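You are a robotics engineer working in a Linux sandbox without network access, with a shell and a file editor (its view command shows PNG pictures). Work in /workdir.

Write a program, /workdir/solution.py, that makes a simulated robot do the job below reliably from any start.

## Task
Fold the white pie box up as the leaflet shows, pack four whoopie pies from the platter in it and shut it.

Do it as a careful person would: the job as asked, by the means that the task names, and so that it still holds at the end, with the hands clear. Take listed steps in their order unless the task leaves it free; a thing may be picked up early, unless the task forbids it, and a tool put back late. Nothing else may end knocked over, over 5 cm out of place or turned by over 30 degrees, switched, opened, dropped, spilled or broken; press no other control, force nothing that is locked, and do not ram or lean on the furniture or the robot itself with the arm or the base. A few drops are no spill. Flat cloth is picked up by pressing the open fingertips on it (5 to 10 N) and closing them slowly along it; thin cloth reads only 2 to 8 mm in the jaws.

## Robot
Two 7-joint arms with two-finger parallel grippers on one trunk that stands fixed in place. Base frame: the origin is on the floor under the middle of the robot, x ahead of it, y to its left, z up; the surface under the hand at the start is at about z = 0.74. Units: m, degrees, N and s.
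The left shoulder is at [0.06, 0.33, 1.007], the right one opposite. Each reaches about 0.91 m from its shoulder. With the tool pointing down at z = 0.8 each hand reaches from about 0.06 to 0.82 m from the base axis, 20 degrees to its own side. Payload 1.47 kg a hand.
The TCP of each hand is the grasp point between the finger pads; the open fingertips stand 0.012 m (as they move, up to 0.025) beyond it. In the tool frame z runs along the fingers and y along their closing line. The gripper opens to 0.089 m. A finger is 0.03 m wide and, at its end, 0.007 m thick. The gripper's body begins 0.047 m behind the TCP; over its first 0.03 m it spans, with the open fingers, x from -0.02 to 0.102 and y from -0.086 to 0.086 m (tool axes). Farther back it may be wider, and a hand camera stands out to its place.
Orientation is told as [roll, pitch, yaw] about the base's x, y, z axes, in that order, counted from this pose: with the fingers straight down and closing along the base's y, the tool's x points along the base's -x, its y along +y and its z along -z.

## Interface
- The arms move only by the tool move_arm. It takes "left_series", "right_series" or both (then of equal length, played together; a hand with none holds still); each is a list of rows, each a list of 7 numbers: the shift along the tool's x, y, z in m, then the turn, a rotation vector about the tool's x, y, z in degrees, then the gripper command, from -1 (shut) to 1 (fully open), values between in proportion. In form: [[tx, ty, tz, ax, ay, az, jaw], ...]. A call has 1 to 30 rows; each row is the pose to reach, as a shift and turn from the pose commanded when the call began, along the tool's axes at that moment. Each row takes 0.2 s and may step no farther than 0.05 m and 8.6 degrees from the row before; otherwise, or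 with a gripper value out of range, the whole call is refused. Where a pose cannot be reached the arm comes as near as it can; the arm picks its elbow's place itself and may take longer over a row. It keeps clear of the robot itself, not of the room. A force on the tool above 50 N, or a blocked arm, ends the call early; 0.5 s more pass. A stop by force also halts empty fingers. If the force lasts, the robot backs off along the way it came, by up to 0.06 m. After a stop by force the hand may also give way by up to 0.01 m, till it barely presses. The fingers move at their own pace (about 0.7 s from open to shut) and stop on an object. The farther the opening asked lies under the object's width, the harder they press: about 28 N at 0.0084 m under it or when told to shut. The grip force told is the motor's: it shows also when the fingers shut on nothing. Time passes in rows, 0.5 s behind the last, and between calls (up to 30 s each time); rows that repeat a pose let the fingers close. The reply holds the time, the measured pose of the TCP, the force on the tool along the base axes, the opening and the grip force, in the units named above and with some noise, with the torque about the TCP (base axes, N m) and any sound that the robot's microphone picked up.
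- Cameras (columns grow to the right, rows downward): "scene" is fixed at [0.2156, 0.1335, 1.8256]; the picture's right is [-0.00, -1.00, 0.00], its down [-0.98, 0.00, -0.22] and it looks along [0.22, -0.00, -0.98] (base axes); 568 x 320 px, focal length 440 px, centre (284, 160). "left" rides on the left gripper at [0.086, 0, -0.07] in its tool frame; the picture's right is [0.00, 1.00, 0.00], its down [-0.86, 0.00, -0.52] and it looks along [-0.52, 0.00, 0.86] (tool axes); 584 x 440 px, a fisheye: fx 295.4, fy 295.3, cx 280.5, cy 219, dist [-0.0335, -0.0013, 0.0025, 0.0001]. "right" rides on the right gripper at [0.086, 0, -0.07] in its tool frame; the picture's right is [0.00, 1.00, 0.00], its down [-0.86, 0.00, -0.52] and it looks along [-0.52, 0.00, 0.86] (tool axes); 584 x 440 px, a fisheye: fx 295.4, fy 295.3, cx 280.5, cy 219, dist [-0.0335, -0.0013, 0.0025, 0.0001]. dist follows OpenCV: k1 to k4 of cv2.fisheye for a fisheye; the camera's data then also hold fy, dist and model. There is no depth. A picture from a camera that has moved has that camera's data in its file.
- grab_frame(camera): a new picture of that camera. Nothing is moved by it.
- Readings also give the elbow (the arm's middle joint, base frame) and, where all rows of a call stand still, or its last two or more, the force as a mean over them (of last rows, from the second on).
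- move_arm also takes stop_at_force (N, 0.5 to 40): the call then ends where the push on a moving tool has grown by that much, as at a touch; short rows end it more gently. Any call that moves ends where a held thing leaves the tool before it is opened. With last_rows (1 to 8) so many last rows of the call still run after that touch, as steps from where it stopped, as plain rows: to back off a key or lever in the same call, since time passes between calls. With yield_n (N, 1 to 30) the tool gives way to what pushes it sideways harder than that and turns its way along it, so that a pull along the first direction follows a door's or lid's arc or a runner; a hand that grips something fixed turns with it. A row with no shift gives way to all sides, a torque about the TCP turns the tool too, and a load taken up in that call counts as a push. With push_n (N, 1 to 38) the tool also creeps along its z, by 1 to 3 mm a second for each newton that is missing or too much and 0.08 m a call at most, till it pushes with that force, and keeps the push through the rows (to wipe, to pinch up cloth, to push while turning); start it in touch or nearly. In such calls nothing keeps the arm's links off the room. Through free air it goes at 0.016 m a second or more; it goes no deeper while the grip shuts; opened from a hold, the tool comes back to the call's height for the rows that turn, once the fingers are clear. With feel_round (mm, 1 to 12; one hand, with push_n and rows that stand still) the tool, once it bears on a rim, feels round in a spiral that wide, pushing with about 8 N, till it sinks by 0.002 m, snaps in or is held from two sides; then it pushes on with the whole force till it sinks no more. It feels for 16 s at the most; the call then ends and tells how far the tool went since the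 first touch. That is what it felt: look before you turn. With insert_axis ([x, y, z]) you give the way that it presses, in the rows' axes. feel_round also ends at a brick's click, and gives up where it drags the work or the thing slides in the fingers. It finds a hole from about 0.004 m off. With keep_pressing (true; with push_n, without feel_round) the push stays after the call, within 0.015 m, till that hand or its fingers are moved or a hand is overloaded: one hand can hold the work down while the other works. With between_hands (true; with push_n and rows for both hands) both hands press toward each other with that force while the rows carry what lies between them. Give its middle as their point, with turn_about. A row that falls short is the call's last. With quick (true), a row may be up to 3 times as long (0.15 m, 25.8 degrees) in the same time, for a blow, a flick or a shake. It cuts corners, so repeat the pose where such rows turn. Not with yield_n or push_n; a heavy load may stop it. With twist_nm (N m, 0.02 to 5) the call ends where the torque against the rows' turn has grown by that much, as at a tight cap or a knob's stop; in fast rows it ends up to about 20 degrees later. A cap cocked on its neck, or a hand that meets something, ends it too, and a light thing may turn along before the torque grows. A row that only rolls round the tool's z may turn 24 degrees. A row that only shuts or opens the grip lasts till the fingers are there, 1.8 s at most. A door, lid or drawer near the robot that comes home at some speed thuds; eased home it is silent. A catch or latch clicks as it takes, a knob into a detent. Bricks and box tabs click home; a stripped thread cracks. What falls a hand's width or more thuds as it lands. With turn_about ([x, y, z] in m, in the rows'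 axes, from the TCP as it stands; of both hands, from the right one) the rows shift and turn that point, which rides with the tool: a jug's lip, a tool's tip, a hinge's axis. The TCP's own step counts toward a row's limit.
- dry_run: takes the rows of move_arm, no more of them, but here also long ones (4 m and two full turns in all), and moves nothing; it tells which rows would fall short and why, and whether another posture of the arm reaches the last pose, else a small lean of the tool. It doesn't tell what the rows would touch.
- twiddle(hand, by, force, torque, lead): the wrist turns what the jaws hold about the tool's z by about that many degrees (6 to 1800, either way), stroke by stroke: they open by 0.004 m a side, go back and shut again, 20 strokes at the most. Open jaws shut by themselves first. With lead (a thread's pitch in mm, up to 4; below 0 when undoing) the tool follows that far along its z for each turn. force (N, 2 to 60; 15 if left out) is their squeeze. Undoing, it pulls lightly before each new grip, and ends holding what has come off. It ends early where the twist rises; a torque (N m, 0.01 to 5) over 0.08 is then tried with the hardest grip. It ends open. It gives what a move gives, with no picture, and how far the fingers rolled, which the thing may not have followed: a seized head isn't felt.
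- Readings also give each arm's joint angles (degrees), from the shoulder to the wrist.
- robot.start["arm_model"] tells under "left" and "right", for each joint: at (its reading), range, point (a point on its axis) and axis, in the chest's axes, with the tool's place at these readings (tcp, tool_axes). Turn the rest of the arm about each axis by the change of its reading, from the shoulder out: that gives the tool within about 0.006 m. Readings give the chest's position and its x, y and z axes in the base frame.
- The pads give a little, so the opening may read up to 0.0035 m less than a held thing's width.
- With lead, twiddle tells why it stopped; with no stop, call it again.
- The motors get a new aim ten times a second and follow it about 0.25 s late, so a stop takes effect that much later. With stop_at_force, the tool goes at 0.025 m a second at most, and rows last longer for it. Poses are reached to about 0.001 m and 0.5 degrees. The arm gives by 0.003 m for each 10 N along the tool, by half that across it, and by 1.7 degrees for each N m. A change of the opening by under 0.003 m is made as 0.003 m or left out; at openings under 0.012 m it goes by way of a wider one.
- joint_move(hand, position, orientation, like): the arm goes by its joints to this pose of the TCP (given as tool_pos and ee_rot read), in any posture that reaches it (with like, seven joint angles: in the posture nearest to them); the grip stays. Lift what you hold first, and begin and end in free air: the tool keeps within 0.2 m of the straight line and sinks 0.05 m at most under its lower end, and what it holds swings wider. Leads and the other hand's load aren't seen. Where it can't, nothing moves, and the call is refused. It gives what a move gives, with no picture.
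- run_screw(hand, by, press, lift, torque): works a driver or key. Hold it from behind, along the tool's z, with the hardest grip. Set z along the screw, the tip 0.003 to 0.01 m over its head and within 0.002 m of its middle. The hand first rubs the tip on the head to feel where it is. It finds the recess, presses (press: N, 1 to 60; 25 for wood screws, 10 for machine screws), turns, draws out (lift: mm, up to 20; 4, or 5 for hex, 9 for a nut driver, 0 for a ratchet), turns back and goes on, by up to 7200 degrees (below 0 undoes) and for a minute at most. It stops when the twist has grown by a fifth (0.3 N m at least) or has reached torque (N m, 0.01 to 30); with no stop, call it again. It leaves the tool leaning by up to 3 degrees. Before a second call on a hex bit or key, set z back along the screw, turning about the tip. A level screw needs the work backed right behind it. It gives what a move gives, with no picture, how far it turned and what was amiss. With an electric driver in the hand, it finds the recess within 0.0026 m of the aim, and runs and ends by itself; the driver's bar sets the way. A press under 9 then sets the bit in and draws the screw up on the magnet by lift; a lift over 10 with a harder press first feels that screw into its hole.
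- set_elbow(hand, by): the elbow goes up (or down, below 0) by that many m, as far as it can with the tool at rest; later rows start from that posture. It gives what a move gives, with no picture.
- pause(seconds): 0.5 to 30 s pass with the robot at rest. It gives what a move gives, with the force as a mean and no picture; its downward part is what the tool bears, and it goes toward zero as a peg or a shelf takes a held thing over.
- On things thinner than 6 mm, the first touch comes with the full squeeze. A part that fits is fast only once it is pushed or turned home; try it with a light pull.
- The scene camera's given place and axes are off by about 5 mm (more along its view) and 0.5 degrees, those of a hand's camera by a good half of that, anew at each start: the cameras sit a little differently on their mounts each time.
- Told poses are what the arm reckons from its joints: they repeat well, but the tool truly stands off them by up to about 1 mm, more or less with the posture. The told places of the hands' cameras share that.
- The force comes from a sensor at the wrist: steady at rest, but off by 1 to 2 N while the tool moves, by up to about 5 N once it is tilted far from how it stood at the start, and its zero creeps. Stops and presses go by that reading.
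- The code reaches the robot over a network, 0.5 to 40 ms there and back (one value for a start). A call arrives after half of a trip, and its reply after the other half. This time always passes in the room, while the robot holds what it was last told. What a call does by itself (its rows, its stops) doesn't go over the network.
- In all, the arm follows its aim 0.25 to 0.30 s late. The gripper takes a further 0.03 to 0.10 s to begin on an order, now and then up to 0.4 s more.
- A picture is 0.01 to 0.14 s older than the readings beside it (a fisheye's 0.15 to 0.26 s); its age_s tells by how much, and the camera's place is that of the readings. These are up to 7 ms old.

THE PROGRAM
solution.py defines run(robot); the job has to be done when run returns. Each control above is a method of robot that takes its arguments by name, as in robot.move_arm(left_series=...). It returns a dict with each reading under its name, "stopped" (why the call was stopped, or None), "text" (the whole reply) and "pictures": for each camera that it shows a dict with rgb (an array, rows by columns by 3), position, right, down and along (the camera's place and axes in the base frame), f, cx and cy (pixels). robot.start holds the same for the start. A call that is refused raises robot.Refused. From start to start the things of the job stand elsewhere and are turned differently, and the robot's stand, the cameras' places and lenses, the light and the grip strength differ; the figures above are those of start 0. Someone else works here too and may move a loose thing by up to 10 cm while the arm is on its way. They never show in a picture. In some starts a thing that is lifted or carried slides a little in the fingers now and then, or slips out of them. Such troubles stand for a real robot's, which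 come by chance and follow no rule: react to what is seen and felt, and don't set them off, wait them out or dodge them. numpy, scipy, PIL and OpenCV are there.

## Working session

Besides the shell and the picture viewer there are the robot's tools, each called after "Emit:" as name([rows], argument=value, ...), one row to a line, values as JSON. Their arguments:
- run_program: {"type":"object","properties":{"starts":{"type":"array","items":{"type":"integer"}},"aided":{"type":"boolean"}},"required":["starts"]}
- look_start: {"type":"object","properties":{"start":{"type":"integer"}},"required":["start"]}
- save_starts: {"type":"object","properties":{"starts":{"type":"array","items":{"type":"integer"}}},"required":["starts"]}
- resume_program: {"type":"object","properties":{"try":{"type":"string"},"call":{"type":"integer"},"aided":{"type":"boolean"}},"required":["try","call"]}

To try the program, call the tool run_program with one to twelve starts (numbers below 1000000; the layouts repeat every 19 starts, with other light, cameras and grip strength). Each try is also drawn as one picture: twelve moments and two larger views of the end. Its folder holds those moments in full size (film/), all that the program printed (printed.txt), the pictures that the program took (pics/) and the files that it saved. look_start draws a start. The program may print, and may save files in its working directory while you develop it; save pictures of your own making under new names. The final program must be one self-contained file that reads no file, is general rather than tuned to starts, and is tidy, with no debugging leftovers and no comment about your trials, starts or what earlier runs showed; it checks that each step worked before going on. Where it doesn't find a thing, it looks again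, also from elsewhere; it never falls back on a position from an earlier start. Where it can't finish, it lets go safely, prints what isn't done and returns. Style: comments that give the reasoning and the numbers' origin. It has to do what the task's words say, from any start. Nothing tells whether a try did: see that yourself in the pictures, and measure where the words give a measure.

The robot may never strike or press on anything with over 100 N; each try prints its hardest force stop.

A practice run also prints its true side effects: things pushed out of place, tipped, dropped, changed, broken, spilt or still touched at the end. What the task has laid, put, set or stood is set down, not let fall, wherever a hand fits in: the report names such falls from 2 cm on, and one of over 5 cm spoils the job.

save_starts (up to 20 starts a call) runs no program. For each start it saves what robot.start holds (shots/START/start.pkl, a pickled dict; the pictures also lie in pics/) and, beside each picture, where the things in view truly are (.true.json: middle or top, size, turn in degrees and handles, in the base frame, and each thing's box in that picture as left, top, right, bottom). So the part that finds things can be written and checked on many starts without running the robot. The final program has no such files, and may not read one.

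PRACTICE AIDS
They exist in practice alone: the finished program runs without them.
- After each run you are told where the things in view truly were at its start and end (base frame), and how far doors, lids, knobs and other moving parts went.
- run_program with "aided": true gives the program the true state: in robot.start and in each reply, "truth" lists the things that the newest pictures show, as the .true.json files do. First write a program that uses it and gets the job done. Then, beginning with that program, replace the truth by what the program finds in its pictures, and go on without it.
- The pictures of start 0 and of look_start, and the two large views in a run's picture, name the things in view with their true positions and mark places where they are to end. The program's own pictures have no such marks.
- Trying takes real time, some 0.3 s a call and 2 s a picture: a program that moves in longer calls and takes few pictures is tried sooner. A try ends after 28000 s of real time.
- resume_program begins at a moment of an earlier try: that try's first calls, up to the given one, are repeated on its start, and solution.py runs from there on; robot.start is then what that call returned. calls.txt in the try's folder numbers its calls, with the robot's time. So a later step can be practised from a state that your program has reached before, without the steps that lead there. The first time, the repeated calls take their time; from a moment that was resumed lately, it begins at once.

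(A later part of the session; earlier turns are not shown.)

Emit:
run_program(starts=[1,3,4,6,8,10,11,13], aided=true)

```text
start 1: the program ran to its end; ended at 633 s after 409 calls; force stops 0; side effects: none; picture: runs/037_start1/film.png
truly, at the start (base frame, m): white pie box middle [0.485, 0.202, 0.741], turned 11.0 degrees; whoopie pie middle [0.522, -0.111, 0.766], turned -160.0 degrees; white pie box inside top [0.485, 0.204, 0.743], turned 11.0 degrees; whoopie pie middle [0.559, -0.232, 0.766], turned 60.0 degrees; whoopie pie middle [0.479, -0.186, 0.766], turned -90.0 degrees; whoopie pie middle [0.602, -0.157, 0.766], turned 130.0 degrees; white pie box left side middle [0.37, 0.181, 0.741], turned to 0.0 degrees (shut 90.0, open 0.0); white pie box front wall middle [0.507, 0.082, 0.741], turned to -0.0 degrees (shut 90.0, open 0.0); white pie box left front ear middle [0.392, 0.06, 0.741], turned to -0.0 degrees (shut 90.0, open 0.0); white pie box wall top middle [0.513, 0.054, 0.741], turned to -0.0 degrees (shut 90.0, open 0.0); white pie box inner wall middle [0.518, 0.026, 0.741], turned to 0.0 degrees (shut 90.0, open 0.0); platter middle [0.541, -0.171, 0.746], turned 60.0 degrees; white pie box right side middle [0.6, 0.224, 0.741], turned to 0.0 degrees (shut 90.0, open 0.0); white pie box back wall middle [0.462, 0.322, 0.741], turned to -0.0 degrees (shut 90.0, open 0.0); white pie box left back ear middle [0.347, 0.3, 0.741], turned to 0.0 degrees (shut 90.0, open 0.0); white pie box right front ear middle [0.622, 0.104, 0.741], turned to -0.0 degrees (shut 90.0, open 0.0)
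truly, at the end (base frame, m): white pie box middle [0.425, 0.13, 0.741], turned 1.0 degrees; whoopie pie middle [0.461, 0.17, 0.757], turned -166.0 degrees; white pie box inside top [0.425, 0.132, 0.743], turned 1.0 degrees; whoopie pie middle [0.389, 0.168, 0.757], turned -89.0 degrees; whoopie pie middle [0.461, 0.097, 0.757], turned 60.0 degrees; whoopie pie middle [0.602, -0.157, 0.766], turned 130.0 degrees; white pie box lid flap middle [0.422, 0.441, 0.869], turned to 44.9 degrees (shut 90.0, open 0.0); white pie box right lid wing middle [0.51, 0.348, 0.827], turned to 90.1 degrees (shut 90.0, open 0.0); white pie box left lid wing middle [0.337, 0.346, 0.827], turned to 92.0 degrees (shut 90.0, open 0.0); white pie box lid middle [0.423, 0.353, 0.807], turned to -1.1 degrees (shut 90.0, open 0.0); white pie box wall top middle [0.426, 0.037, 0.793], turned to 86.3 degrees (shut 90.0, open 0.0); white pie box inner wall middle [0.426, 0.041, 0.768], turned to 92.9 degrees (shut 90.0, open 0.0); white pie box front wall middle [0.426, 0.033, 0.767], turned to 89.4 degrees (shut 90.0, open 0.0); white pie box left front ear middle [0.363, 0.036, 0.768], turned to 89.6 degrees (shut 90.0, open 0.0); white pie box back wall middle [0.424, 0.25, 0.754], turned to 28.2 degrees (shut 90.0, open 0.0); white pie box right back ear middle [0.488, 0.227, 0.767], turned to 84.1 degrees (shut 90.0, open 0.0)
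truly, parts that move: white pie box left side turns from 90 (shut) to 0 (open) degrees: 0 at the start, 0 to 141.6 on the way, 89 at the end; white pie box front wall turns from 90 (shut) to 0 (open) degrees: -0 at the start, -0 to 90.6 on the way, 89.4 at the end; white pie box left front ear turns from 90 (shut) to 0 (open) degrees: -0 at the start, -14.6 to 143.4 on the way, 89.6 at the end; white pie box wall top turns from 90 (shut) to 0 (open) degrees: -0 at the start, -0 to 97.3 on the way, 86.3 at the end; white pie box inner wall turns from 90 (shut) to 0 (open) degrees: 0 at the start, 0 to 109.7 on the way, 92.9 at the end; white pie box right side turns from 90 (shut) to 0 (open) degrees: 0 at the start, 0 to 141.9 on the way, 89 at the end; white pie box back wall turns from 90 (shut) to 0 (open) degrees: -0 at the start, -0.1 to 78.2 on the way, 28.2 at the end; white pie box left back ear turns from 90 (shut) to 0 (open) degrees: 0 at the start, -14.6 to 148.6 on the way, 83.6 at the end

start 3: the program ran to its end; ended at 630 s after 392 calls; force stops 0; side effects: none; picture: runs/037_start3/film.png
truly, at the start (base frame, m): white pie box middle [0.388, 0.124, 0.741], turned -21.0 degrees; whoopie pie middle [0.467, -0.285, 0.766], turned 63.0 degrees; white pie box inside top [0.389, 0.126, 0.743], turned -21.0 degrees; whoopie pie middle [0.345, -0.255, 0.766], turned -77.0 degrees; whoopie pie middle [0.417, -0.208, 0.766], turned -147.0 degrees; whoopie pie middle [0.396, -0.332, 0.766], turned -7.0 degrees; white pie box right side middle [0.498, 0.083, 0.741], turned to 0.0 degrees (shut 90.0, open 0.0); white pie box right back ear middle [0.541, 0.197, 0.741], turned to 0.0 degrees (shut 90.0, open 0.0); white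 pie box right front ear middle [0.454, -0.032, 0.741], turned to -0.0 degrees (shut 90.0, open 0.0); leaflet middle [0.768, 0.185, 0.873], turned -95.0 degrees; platter middle [0.406, -0.27, 0.746], turned -147.0 degrees; white pie box back wall middle [0.431, 0.238, 0.741], turned to -0.0 degrees (shut 90.0, open 0.0); white pie box front wall middle [0.345, 0.01, 0.741], turned to -0.0 degrees (shut 90.0, open 0.0); white pie box wall top middle [0.335, -0.017, 0.741], turned to -0.0 degrees (shut 90.0, open 0.0); white pie box right lid wing middle [0.574, 0.313, 0.741], turned to 0.0 degrees (shut 90.0, open 0.0); white pie box inner wall middle [0.325, -0.044, 0.741], turned to 0.0 degrees (shut 90.0, open 0.0)
truly, at the end (base frame, m): white pie box middle [0.427, 0.127, 0.741], turned -1.0 degrees; white pie box inside top [0.427, 0.129, 0.743], turned -1.0 degrees; white pie box wall top middle [0.426, 0.034, 0.793], turned to 83.7 degrees (shut 90.0, open 0.0); white pie box lid middle [0.427, 0.134, 0.792], turned to 92.7 degrees (shut 90.0, open 0.0); white pie box lid flap middle [0.426, 0.042, 0.77], turned to 87.0 degrees (shut 90.0, open 0.0); white pie box inner wall middle [0.426, 0.037, 0.768], turned to 95.5 degrees (shut 90.0, open 0.0); white pie box front wall middle [0.426, 0.03, 0.767], turned to 89.5 degrees (shut 90.0, open 0.0); white pie box left front ear middle [0.363, 0.035, 0.767], turned to 89.6 degrees (shut 90.0, open 0.0); white pie box back wall middle [0.428, 0.225, 0.767], turned to 87.6 degrees (shut 90.0, open 0.0); white pie box left back ear middle [0.365, 0.221, 0.767], turned to 89.6 degrees (shut 90.0, open 0.0); white pie box right lid wing middle [0.514, 0.13, 0.772], turned to 90.3 degrees (shut 90.0, open 0.0);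 white pie box left lid wing middle [0.341, 0.132, 0.772], turned to 91.6 degrees (shut 90.0, open 0.0); white pie box right side middle [0.519, 0.126, 0.767], turned to 89.3 degrees (shut 90.0, open 0.0); white pie box left side middle [0.335, 0.128, 0.767], turned to 89.3 degrees (shut 90.0, open 0.0); leaflet middle [0.768, 0.185, 0.873], turned -95.0 degrees; platter middle [0.406, -0.27, 0.746], turned -147.0 degrees
truly, parts that move: white pie box right side turns from 90 (shut) to 0 (open) degrees: 0 at the start, 0 to 142.4 on the way, 89.3 at the end; white pie box right back ear turns from 90 (shut) to 0 (open) degrees: 0 at the start, -17.1 to 150.4 on the way, 89.6 at the end; white pie box right front ear turns from 90 (shut) to 0 (open) degrees: -0 at the start, -17.1 to 141.2 on the way, 89.6 at the end; white pie box back wall turns from 90 (shut) to 0 (open) degrees: -0 at the start, -0.3 to 90.5 on the way, 87.6 at the end; white pie box front wall turns from 90 (shut) to 0 (open) degrees: -0 at the start, -0 to 90.5 on the way, 89.5 at the end; white pie box wall top turns from 90 (shut) to 0 (open) degrees: -0 at the start, -0 to 97.1 on the way, 83.7 at the end; white pie box right lid wing turns from 90 (shut) to 0 (open) degrees: 0 at the start, 0 to 162.4 on the way, 90.3 at the end; white pie box inner wall turns from 90 (shut) to 0 (open) degrees: 0 at the start, 0 to 109.4 on the way, 95.5 at the end

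start 4: the program ran to its end; ended at 666 s after 408 calls; force stops 0; side effects: none; picture: runs/037_start4/film.png
truly, at the start (base frame, m): white pie box middle [0.506, 0.218, 0.741], turned 0.0 degrees; whoopie pie middle [0.553, -0.17, 0.766], turned 115.0 degrees; white pie box inside top [0.506, 0.219, 0.743], turned 0.0 degrees; whoopie pie middle [0.436, -0.216, 0.766], turned -25.0 degrees; whoopie pie middle [0.514, -0.253, 0.766], turned 45.0 degrees; whoopie pie middle [0.475, -0.133, 0.766], turned -175.0 degrees; white pie box left side middle [0.389, 0.219, 0.741], turned to 0.0 degrees (shut 90.0, open 0.0); white pie box back wall middle [0.507, 0.34, 0.741], turned to -0.0 degrees (shut 90.0, open 0.0); white pie box front wall middle [0.505, 0.095, 0.741], turned to -0.0 degrees (shut 90.0, open 0.0); white pie box right side middle [0.624, 0.217, 0.741], turned to 0.0 degrees (shut 90.0, open 0.0); white pie box left back ear middle [0.39, 0.34, 0.741], turned to 0.0 degrees (shut 90.0, open 0.0); platter middle [0.494, -0.193, 0.746], turned -25.0 degrees; white pie box left front ear middle [0.388, 0.096, 0.741], turned to -0.0 degrees (shut 90.0, open 0.0); white pie box wall top middle [0.505, 0.066, 0.741], turned to -0.0 degrees (shut 90.0, open 0.0); white pie box right back ear middle [0.624, 0.338, 0.741], turned to 0.0 degrees (shut 90.0, open 0.0); white pie box inner wall middle [0.505, 0.038, 0.741], turned to 0.0 degrees (shut 90.0, open 0.0)
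truly, at the end (base frame, m): white pie box middle [0.472, 0.128, 0.741], turned -1.0 degrees; white pie box inside top [0.472, 0.13, 0.743], turned -1.0 degrees; white pie box wall top middle [0.471, 0.035, 0.793], turned to 86.0 degrees (shut 90.0, open 0.0); white pie box lid middle [0.472, 0.135, 0.792], turned to 92.5 degrees (shut 90.0, open 0.0); white pie box lid flap middle [0.471, 0.043, 0.771], turned to 87.2 degrees (shut 90.0, open 0.0); white pie box inner wall middle [0.471, 0.038, 0.768], turned to 93.2 degrees (shut 90.0, open 0.0); white pie box front wall middle [0.471, 0.031, 0.767], turned to 89.4 degrees (shut 90.0, open 0.0); white pie box left front ear middle [0.409, 0.035, 0.767], turned to 89.6 degrees (shut 90.0, open 0.0); white pie box back wall middle [0.474, 0.226, 0.767], turned to 87.5 degrees (shut 90.0, open 0.0); white pie box left back ear middle [0.41, 0.222, 0.767], turned to 89.6 degrees (shut 90.0, open 0.0); white pie box right lid wing middle [0.559, 0.131, 0.772], turned to 90.6 degrees (shut 90.0, open 0.0); white pie box left lid wing middle [0.386, 0.133, 0.772], turned to 91.4 degrees (shut 90.0, open 0.0); white pie box right side middle [0.564, 0.127, 0.767], turned to 89.3 degrees (shut 90.0, open 0.0); white pie box left side middle [0.381, 0.129, 0.767], turned to 89.3 degrees (shut 90.0, open 0.0); platter middle [0.494, -0.193, 0.746], turned -25.0 degrees; leaflet middle [0.816, 0.265, 0.873], turned -82.0 degrees
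truly, parts that move: white pie box left side turns from 90 (shut) to 0 (open) degrees: 0 at the start, 0 to 142.5 on the way, 89.3 at the end; white pie box back wall turns from 90 (shut) to 0 (open) degrees: -0 at the start, -0.4 to 90.5 on the way, 87.5 at the end; white pie box front wall turns from 90 (shut) to 0 (open) degrees: -0 at the start, -0 to 90.6 on the way, 89.4 at the end; white pie box right side turns from 90 (shut) to 0 (open) degrees: 0 at the start, 0 to 141.2 on the way, 89.3 at the end; white pie box left back ear turns from 90 (shut) to 0 (open) degrees: 0 at the start, -17.3 to 148.6 on the way, 89.6 at the end; white pie box left front ear turns from 90 (shut) to 0 (open) degrees: -0 at the start, -17.3 to 145.7 on the way, 89.6 at the end; white pie box wall top turns from 90 (shut) to 0 (open) degrees: -0 at the start, -0 to 97.5 on the way, 86 at the end; white pie box right back ear turns from 90 (shut) to 0 (open) degrees: 0 at the start, -13.8 to 150.4 on the way, 89.6 at the end

start 6: the program ran to its end; ended at 615 s after 378 calls; force stops 0; side effects: none; picture: runs/037_start6/film.png
truly, at the start (base frame, m): white pie box middle [0.363, 0.136, 0.741], turned 11.0 degrees; whoopie pie middle [0.49, -0.15, 0.766], turned 144.0 degrees; white pie box inside top [0.363, 0.137, 0.743], turned 11.0 degrees; whoopie pie middle [0.497, -0.242, 0.766], turned 74.0 degrees; whoopie pie middle [0.405, -0.156, 0.766], turned -146.0 degrees; whoopie pie middle [0.411, -0.248, 0.766], turned 4.0 degrees; platter middle [0.451, -0.199, 0.746], turned 4.0 degrees; white pie box front wall middle [0.386, 0.015, 0.741], turned to -0.0 degrees (shut 90.0, open 0.0); white pie box right side middle [0.478, 0.158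, 0.741], turned to 0.0 degrees (shut 90.0, open 0.0); white pie box left side middle [0.248, 0.113, 0.741], turned to 0.0 degrees (shut 90.0, open 0.0); white pie box back wall middle [0.34, 0.256, 0.741], turned to -0.0 degrees (shut 90.0, open 0.0); white pie box wall top middle [0.392, -0.013, 0.741], turned to -0.0 degrees (shut 90.0, open 0.0); white pie box inner wall middle [0.397, -0.041, 0.741], turned to 0.0 degrees (shut 90.0, open 0.0); white pie box right front ear middle [0.501, 0.037, 0.741], turned to -0.0 degrees (shut 90.0, open 0.0); white pie box left front ear middle [0.272, -0.007, 0.741], turned to -0.0 degrees (shut 90.0, open 0.0); white pie box right back ear middle [0.455, 0.277, 0.741], turned to 0.0 degrees (shut 90.0, open 0.0)
truly, at the end (base frame, m): white pie box middle [0.423, 0.125, 0.741], turned 0.0 degrees; white pie box inside top [0.423, 0.127, 0.743], turned 0.0 degrees; white pie box wall top middle [0.424, 0.032, 0.793], turned to 86.8 degrees (shut 90.0, open 0.0); white pie box lid middle [0.423, 0.132, 0.792], turned to 92.7 degrees (shut 90.0, open 0.0); white pie box lid flap middle [0.424, 0.04, 0.77], turned to 87.0 degrees (shut 90.0, open 0.0); white pie box inner wall middle [0.424, 0.036, 0.768], turned to 92.3 degrees (shut 90.0, open 0.0); white pie box front wall middle [0.424, 0.028, 0.767], turned to 89.4 degrees (shut 90.0, open 0.0); white pie box left front ear middle [0.361, 0.032, 0.767], turned to 89.6 degrees (shut 90.0, open 0.0); white pie box back wall middle [0.423, 0.223, 0.767], turned to 87.5 degrees (shut 90.0, open 0.0); white pie box left back ear middle [0.36, 0.218, 0.767], turned to 89.5 degrees (shut 90.0, open 0.0); white pie box right lid wing middle [0.51, 0.129, 0.772], turned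 to 90.2 degrees (shut 90.0, open 0.0); white pie box left lid wing middle [0.337, 0.129, 0.772], turned to 91.5 degrees (shut 90.0, open 0.0); white pie box right side middle [0.515, 0.125, 0.767], turned to 89.3 degrees (shut 90.0, open 0.0); white pie box left side middle [0.332, 0.125, 0.767], turned to 89.3 degrees (shut 90.0, open 0.0); leaflet middle [0.69, 0.188, 0.873], turned -99.0 degrees; platter middle [0.451, -0.199, 0.746], turned 4.0 degrees
truly, parts that move: white pie box front wall turns from 90 (shut) to 0 (open) degrees: -0 at the start, -0 to 90.7 on the way, 89.4 at the end; white pie box right side turns from 90 (shut) to 0 (open) degrees: 0 at the start, 0 to 141.9 on the way, 89.3 at the end; white pie box left side turns from 90 (shut) to 0 (open) degrees: 0 at the start, 0 to 142.6 on the way, 89.3 at the end; white pie box back wall turns from 90 (shut) to 0 (open) degrees: -0 at the start, -0.1 to 90.5 on the way, 87.5 at the end; white pie box wall top turns from 90 (shut) to 0 (open) degrees: -0 at the start, -0 to 97.5 on the way, 86.8 at the end; white pie box inner wall turns from 90 (shut) to 0 (open) degrees: 0 at the start, 0 to 109.5 on the way, 92.3 at the end; white pie box right front ear turns from 90 (shut) to 0 (open) degrees: -0 at the start, -15.8 to 146.9 on the way, 89.6 at the end; white pie box left front ear turns from 90 (shut) to 0 (open) degrees: -0 at the start, -17.7 to 143.4 on the way, 89.6 at the end

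start 8: the program ran to its end; ended at 621 s after 385 calls; force stops 0; side effects: none; picture: runs/037_start8/film.png
truly, at the start (base frame, m): white pie box middle [0.417, 0.252, 0.741], turned 23.0 degrees; whoopie pie middle [0.575, -0.182, 0.766], turned 21.0 degrees; white pie box inside top [0.416, 0.253, 0.743], turned 23.0 degrees; whoopie pie middle [0.494, -0.138, 0.766], turned -49.0 degrees; whoopie pie middle [0.616, -0.106, 0.766], turned 91.0 degrees; whoopie pie middle [0.535, -0.062, 0.766], turned -119.0 degrees; white pie box right front ear middle [0.573, 0.185, 0.741], turned to -0.0 degrees (shut 90.0, open 0.0); white pie box right side middle [0.525, 0.297, 0.741], turned to 0.0 degrees (shut 90.0, open 0.0); leaflet middle [0.763, 0.341, 0.873], turned -74.0 degrees; white pie box front wall middle [0.465, 0.139, 0.741], turned to -0.0 degrees (shut 90.0, open 0.0); white pie box wall top middle [0.476, 0.113, 0.741], turned to -0.0 degrees (shut 90.0, open 0.0); white pie box inner wall middle [0.487, 0.086, 0.741], turned to 0.0 degrees (shut 90.0, open 0.0); platter middle [0.555, -0.122, 0.746], turned -119.0 degrees; white pie box right back ear middle [0.477, 0.41, 0.741], turned to 0.0 degrees (shut 90.0, open 0.0); white pie box back wall middle [0.369, 0.364, 0.741], turned to -0.0 degrees (shut 90.0, open 0.0); white pie box left front ear middle [0.357, 0.093, 0.741], turned to -0.0 degrees (shut 90.0, open 0.0)
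truly, at the end (base frame, m): white pie box middle [0.423, 0.129, 0.741], turned 0.0 degrees; white pie box inside top [0.423, 0.131, 0.743], turned 0.0 degrees; white pie box wall top middle [0.423, 0.035, 0.793], turned to 85.6 degrees (shut 90.0, open 0.0); white pie box lid middle [0.423, 0.136, 0.792], turned to 92.7 degrees (shut 90.0, open 0.0); white pie box lid flap middle [0.423, 0.044, 0.771], turned to 87.0 degrees (shut 90.0, open 0.0); white pie box inner wall middle [0.423, 0.039, 0.768], turned to 93.6 degrees (shut 90.0, open 0.0); white pie box front wall middle [0.423, 0.032, 0.767], turned to 89.5 degrees (shut 90.0, open 0.0); white pie box left front ear middle [0.361, 0.036, 0.767], turned to 89.6 degrees (shut 90.0, open 0.0); white pie box back wall middle [0.423, 0.227, 0.767], turned to 87.5 degrees (shut 90.0, open 0.0); white pie box left back ear middle [0.36, 0.223, 0.767], turned to 89.6 degrees (shut 90.0, open 0.0); white pie box right lid wing middle [0.51, 0.133, 0.772], turned to 90.2 degrees (shut 90.0, open 0.0); white pie box left lid wing middle [0.337, 0.133, 0.772], turned to 91.8 degrees (shut 90.0, open 0.0); white pie box right side middle [0.515, 0.129, 0.767], turned to 89.3 degrees (shut 90.0, open 0.0); white pie box left side middle [0.331, 0.129, 0.767], turned to 89.3 degrees (shut 90.0, open 0.0); platter middle [0.555, -0.122, 0.746], turned -119.0 degrees; leaflet middle [0.763, 0.341, 0.873], turned -74.0 degrees
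truly, parts that move: white pie box right front ear turns from 90 (shut) to 0 (open) degrees: -0 at the start, -14.7 to 141.7 on the way, 89.6 at the end; white pie box right side turns from 90 (shut) to 0 (open) degrees: 0 at the start, 0 to 141.7 on the way, 89.3 at the end; white pie box front wall turns from 90 (shut) to 0 (open) degrees: -0 at the start, -0 to 90.6 on the way, 89.5 at the end; white pie box wall top turns from 90 (shut) to 0 (open) degrees: -0 at the start, -0 to 97.4 on the way, 85.6 at the end; white pie box inner wall turns from 90 (shut) to 0 (open) degrees: 0 at the start, 0 to 109.6 on the way, 93.6 at the end; white pie box right back ear turns from 90 (shut) to 0 (open) degrees: 0 at the start, -14.7 to 149.1 on the way, 89.6 at the end; white pie box back wall turns from 90 (shut) to 0 (open) degrees: -0 at the start, -1 to 90.5 on the way, 87.5 at the end; white pie box left front ear turns from 90 (shut) to 0 (open) degrees: -0 at the start, -15.6 to 146.9 on the way, 89.6 at the end

start 10: the program ran to its end; ended at 608 s after 378 calls; force stops 0; side effects: none; picture: runs/037_start10/film.png
truly, at the start (base frame, m): white pie box middle [0.45, 0.097, 0.741], turned -14.0 degrees; whoopie pie middle [0.411, -0.298, 0.766], turned -46.0 degrees; white pie box inside top [0.451, 0.098, 0.743], turned -14.0 degrees; whoopie pie middle [0.449, -0.22, 0.766], turned -116.0 degrees; whoopie pie middle [0.532, -0.261, 0.766], turned 94.0 degrees; whoopie pie middle [0.494, -0.338, 0.766], turned 24.0 degrees; white pie box front wall middle [0.421, -0.022, 0.741], turned to -0.0 degrees (shut 90.0, open 0.0); white pie box wall top middle [0.414, -0.05, 0.741], turned to -0.0 degrees (shut 90.0, open 0.0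); white pie box right front ear middle [0.535, -0.05, 0.741], turned to -0.0 degrees (shut 90.0, open 0.0); white pie box right side middle [0.564, 0.068, 0.741], turned to 0.0 degrees (shut 90.0, open 0.0); white pie box inner wall middle [0.407, -0.078, 0.741], turned to 0.0 degrees (shut 90.0, open 0.0); platter middle [0.472, -0.279, 0.746], turned -116.0 degrees; white pie box left front ear middle [0.307, 0.006, 0.741], turned to -0.0 degrees (shut 90.0, open 0.0); white pie box left side middle [0.337, 0.125, 0.741], turned to 0.0 degrees (shut 90.0, open 0.0); white pie box back wall middle [0.48, 0.215, 0.741], turned to -0.0 degrees (shut 90.0, open 0.0); white pie box right back ear middle [0.593, 0.187, 0.741], turned to 0.0 degrees (shut 90.0, open 0.0)
truly, at the end (base frame, m): white pie box middle [0.432, 0.128, 0.741], turned 0.0 degrees; white pie box inside top [0.432, 0.13, 0.743], turned 0.0 degrees; white pie box wall top middle [0.432, 0.034, 0.793], turned to 85.2 degrees (shut 90.0, open 0.0); white pie box lid middle [0.432, 0.135, 0.791], turned to 93.3 degrees (shut 90.0, open 0.0); white pie box lid flap middle [0.432, 0.043, 0.769], turned to 86.5 degrees (shut 90.0, open 0.0); white pie box inner wall middle [0.432, 0.038, 0.768], turned to 94.0 degrees (shut 90.0, open 0.0); white pie box front wall middle [0.432, 0.031, 0.767], turned to 89.5 degrees (shut 90.0, open 0.0); white pie box left front ear middle [0.37, 0.035, 0.767], turned to 89.6 degrees (shut 90.0, open 0.0); white pie box back wall middle [0.433, 0.226, 0.767], turned to 87.6 degrees (shut 90.0, open 0.0); white pie box left back ear middle [0.369, 0.221, 0.767], turned to 89.6 degrees (shut 90.0, open 0.0); white pie box right lid wing middle [0.519, 0.132, 0.771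], turned to 90.0 degrees (shut 90.0, open 0.0); white pie box left lid wing middle [0.346, 0.132, 0.771], turned to 90.8 degrees (shut 90.0, open 0.0); white pie box right side middle [0.524, 0.128, 0.767], turned to 89.4 degrees (shut 90.0, open 0.0); white pie box left side middle [0.341, 0.128, 0.767], turned to 89.4 degrees (shut 90.0, open 0.0); leaflet middle [0.747, 0.13, 0.873], turned -97.0 degrees; platter middle [0.47, -0.28, 0.746], turned -117.0 degrees
truly, parts that move: white pie box front wall turns from 90 (shut) to 0 (open) degrees: -0 at the start, -0 to 90.7 on the way, 89.5 at the end; white pie box wall top turns from 90 (shut) to 0 (open) degrees: -0 at the start, -0 to 96.6 on the way, 85.2 at the end; white pie box right front ear turns from 90 (shut) to 0 (open) degrees: -0 at the start, -14 to 146.3 on the way, 89.6 at the end; white pie box right side turns from 90 (shut) to 0 (open) degrees: 0 at the start, 0 to 141.3 on the way, 89.4 at the end; white pie box inner wall turns from 90 (shut) to 0 (open) degrees: 0 at the start, 0 to 109.1 on the way, 94 at the end; white pie box left front ear turns from 90 (shut) to 0 (open) degrees: -0 at the start, -16.4 to 145.5 on the way, 89.6 at the end; white pie box left side turns from 90 (shut) to 0 (open) degrees: 0 at the start, 0 to 142.1 on the way, 89.4 at the end; white pie box back wall turns from 90 (shut) to 0 (open) degrees: -0 at the start, -0.2 to 90.5 on the way, 87.6 at the end

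start 11: the program ran to its end; ended at 646 s after 411 calls; force stops 0; side effects: none; picture: runs/037_start11/film.png
truly, at the start (base frame, m): white pie box middle [0.404, 0.21, 0.741], turned -22.0 degrees; whoopie pie middle [0.545, -0.138, 0.766], turned -129.0 degrees; white pie box inside top [0.405, 0.212, 0.743], turned -22.0 degrees; whoopie pie middle [0.563, -0.263, 0.766], turned 11.0 degrees; whoopie pie middle [0.491, -0.206, 0.766], turned -59.0 degrees; whoopie pie middle [0.617, -0.196, 0.766], turned 81.0 degrees; platter middle [0.554, -0.201, 0.746], turned -129.0 degrees; white pie box right side middle [0.512, 0.166, 0.741], turned to 0.0 degrees (shut 90.0, open 0.0); white pie box front wall middle [0.358, 0.097, 0.741], turned to -0.0 degrees (shut 90.0, open 0.0); white pie box right front ear middle [0.466, 0.053, 0.741], turned to -0.0 degrees (shut 90.0, open 0.0); white pie box wall top middle [0.347, 0.07, 0.741], turned to -0.0 degrees (shut 90.0, open 0.0); white pie box inner wall middle [0.336, 0.044, 0.741], turned to 0.0 degrees (shut 90.0, open 0.0); white pie box back wall middle [0.45, 0.324, 0.741], turned to -0.0 degrees (shut 90.0, open 0.0); white pie box right back ear middle [0.558, 0.279, 0.741], turned to 0.0 degrees (shut 90.0, open 0.0); white pie box left side middle [0.295, 0.254, 0.741], turned to 0.0 degrees (shut 90.0, open 0.0); white pie box left front ear middle [0.249, 0.141, 0.741], turned to -0.0 degrees (shut 90.0, open 0.0)
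truly, at the end (base frame, m): white pie box middle [0.425, 0.128, 0.741], turned 0.0 degrees; white pie box inside top [0.425, 0.13, 0.743], turned 0.0 degrees; white pie box wall top middle [0.424, 0.035, 0.793], turned to 85.7 degrees (shut 90.0, open 0.0); white pie box lid middle [0.425, 0.135, 0.792], turned to 92.5 degrees (shut 90.0, open 0.0); white pie box lid flap middle [0.424, 0.043, 0.771], turned to 87.2 degrees (shut 90.0, open 0.0); white pie box inner wall middle [0.424, 0.039, 0.768], turned to 93.4 degrees (shut 90.0, open 0.0); white pie box front wall middle [0.424, 0.031, 0.767], turned to 89.4 degrees (shut 90.0, open 0.0); white pie box left front ear middle [0.362, 0.035, 0.767], turned to 89.6 degrees (shut 90.0, open 0.0); white pie box back wall middle [0.426, 0.226, 0.767], turned to 87.5 degrees (shut 90.0, open 0.0); white pie box left back ear middle [0.363, 0.222, 0.767], turned to 89.6 degrees (shut 90.0, open 0.0); white pie box right lid wing middle [0.512, 0.131, 0.772], turned to 90.3 degrees (shut 90.0, open 0.0); white pie box left lid wing middle [0.339, 0.133, 0.772], turned to 91.1 degrees (shut 90.0, open 0.0); white pie box right side middle [0.517, 0.128, 0.767], turned to 89.3 degrees (shut 90.0, open 0.0); white pie box left side middle [0.333, 0.129, 0.767], turned to 89.3 degrees (shut 90.0, open 0.0); platter middle [0.554, -0.201, 0.746], turned -129.0 degrees; leaflet middle [0.794, 0.196, 0.873], turned -101.0 degrees
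truly, parts that move: white pie box right side turns from 90 (shut) to 0 (open) degrees: 0 at the start, 0 to 141.9 on the way, 89.3 at the end; white pie box front wall turns from 90 (shut) to 0 (open) degrees: -0 at the start, -0 to 90.5 on the way, 89.4 at the end; white pie box right front ear turns from 90 (shut) to 0 (open) degrees: -0 at the start, -15.6 to 144.2 on the way, 89.6 at the end; white pie box wall top turns from 90 (shut) to 0 (open) degrees: -0 at the start, -0 to 97.3 on the way, 85.7 at the end; white pie box inner wall turns from 90 (shut) to 0 (open) degrees: 0 at the start, 0 to 109.5 on the way, 93.4 at the end; white pie box back wall turns from 90 (shut) to 0 (open) degrees: -0 at the start, -0.2 to 90.5 on the way, 87.5 at the end; white pie box right back ear turns from 90 (shut) to 0 (open) degrees: 0 at the start, -15.6 to 148.5 on the way, 89.6 at the end; white pie box left side turns from 90 (shut) to 0 (open) degrees: 0 at the start, 0 to 142 on the way, 89.3 at the end

start 13: the program ran to its end; ended at 633 s after 388 calls; force stops 0; side effects: none; picture: runs/037_start13/film.png
truly, at the start (base frame, m): white pie box middle [0.492, 0.208, 0.741], turned 20.0 degrees; whoopie pie middle [0.457, -0.228, 0.766], turned -22.0 degrees; white pie box inside top [0.491, 0.209, 0.743], turned 20.0 degrees; whoopie pie middle [0.549, -0.232, 0.766], turned 48.0 degrees; whoopie pie middle [0.461, -0.143, 0.766], turned -92.0 degrees; whoopie pie middle [0.553, -0.146, 0.766], turned 118.0 degrees; white pie box left side middle [0.382, 0.167, 0.741], turned to 0.0 degrees (shut 90.0, open 0.0); white pie box left front ear middle [0.424, 0.052, 0.741], turned to -0.0 degrees (shut 90.0, open 0.0); white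 pie box front wall middle [0.534, 0.093, 0.741], turned to -0.0 degrees (shut 90.0, open 0.0); white pie box left back ear middle [0.34, 0.281, 0.741], turned to 0.0 degrees (shut 90.0, open 0.0); white pie box back wall middle [0.449, 0.322, 0.741], turned to -0.0 degrees (shut 90.0, open 0.0); white pie box wall top middle [0.544, 0.066, 0.741], turned to -0.0 degrees (shut 90.0, open 0.0); platter middle [0.505, -0.187, 0.746], turned -92.0 degrees; white pie box inner wall middle [0.554, 0.039, 0.741], turned to 0.0 degrees (shut 90.0, open 0.0); white pie box right side middle [0.601, 0.248, 0.741], turned to 0.0 degrees (shut 90.0, open 0.0); white pie box right front ear middle [0.644, 0.133, 0.741], turned to -0.0 degrees (shut 90.0, open 0.0)
truly, at the end (base frame, m): white pie box middle [0.433, 0.13, 0.741], turned 0.0 degrees; white pie box inside top [0.433, 0.132, 0.743], turned 0.0 degrees; white pie box wall top middle [0.433, 0.037, 0.793], turned to 86.6 degrees (shut 90.0, open 0.0); white pie box lid middle [0.433, 0.137, 0.792], turned to 92.5 degrees (shut 90.0, open 0.0); white pie box lid flap middle [0.433, 0.045, 0.771], turned to 87.2 degrees (shut 90.0, open 0.0); white pie box inner wall middle [0.433, 0.04, 0.768], turned to 92.6 degrees (shut 90.0, open 0.0); white pie box front wall middle [0.433, 0.033, 0.767], turned to 89.4 degrees (shut 90.0, open 0.0); white pie box left front ear middle [0.371, 0.037, 0.767], turned to 89.6 degrees (shut 90.0, open 0.0); white pie box back wall middle [0.434, 0.228, 0.767], turned to 87.5 degrees (shut 90.0, open 0.0); white pie box left back ear middle [0.371, 0.224, 0.767], turned to 89.6 degrees (shut 90.0, open 0.0); white pie box right lid wing middle [0.52, 0.133, 0.772], turned to 90.0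 degrees (shut 90.0, open 0.0); white pie box left lid wing middle [0.347, 0.134, 0.772], turned to 91.9 degrees (shut 90.0, open 0.0); white pie box right side middle [0.525, 0.13, 0.767], turned to 89.3 degrees (shut 90.0, open 0.0); white pie box left side middle [0.342, 0.13, 0.767], turned to 89.3 degrees (shut 90.0, open 0.0); platter middle [0.505, -0.187, 0.746], turned -92.0 degrees; leaflet middle [0.81, 0.233, 0.873], turned -88.0 degrees
truly, parts that move: white pie box left side turns from 90 (shut) to 0 (open) degrees: 0 at the start, 0 to 142.4 on the way, 89.3 at the end; white pie box left front ear turns from 90 (shut) to 0 (open) degrees: -0 at the start, -17.2 to 143.4 on the way, 89.6 at the end; white pie box front wall turns from 90 (shut) to 0 (open) degrees: -0 at the start, -0 to 90.6 on the way, 89.4 at the end; white pie box left back ear turns from 90 (shut) to 0 (open) degrees: 0 at the start, -17.2 to 150 on the way, 89.6 at the end; white pie box back wall turns from 90 (shut) to 0 (open) degrees: -0 at the start, -0.3 to 90.5 on the way, 87.5 at the end; white pie box wall top turns from 90 (shut) to 0 (open) degrees: -0 at the start, -0 to 97.4 on the way, 86.6 at the end; white pie box inner wall turns from 90 (shut) to 0 (open) degrees: 0 at the start, 0 to 109.3 on the way, 92.6 at the end; white pie box right side turns from 90 (shut) to 0 (open) degrees: 0 at the start, 0 to 142 on the way, 89.3 at the end
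```

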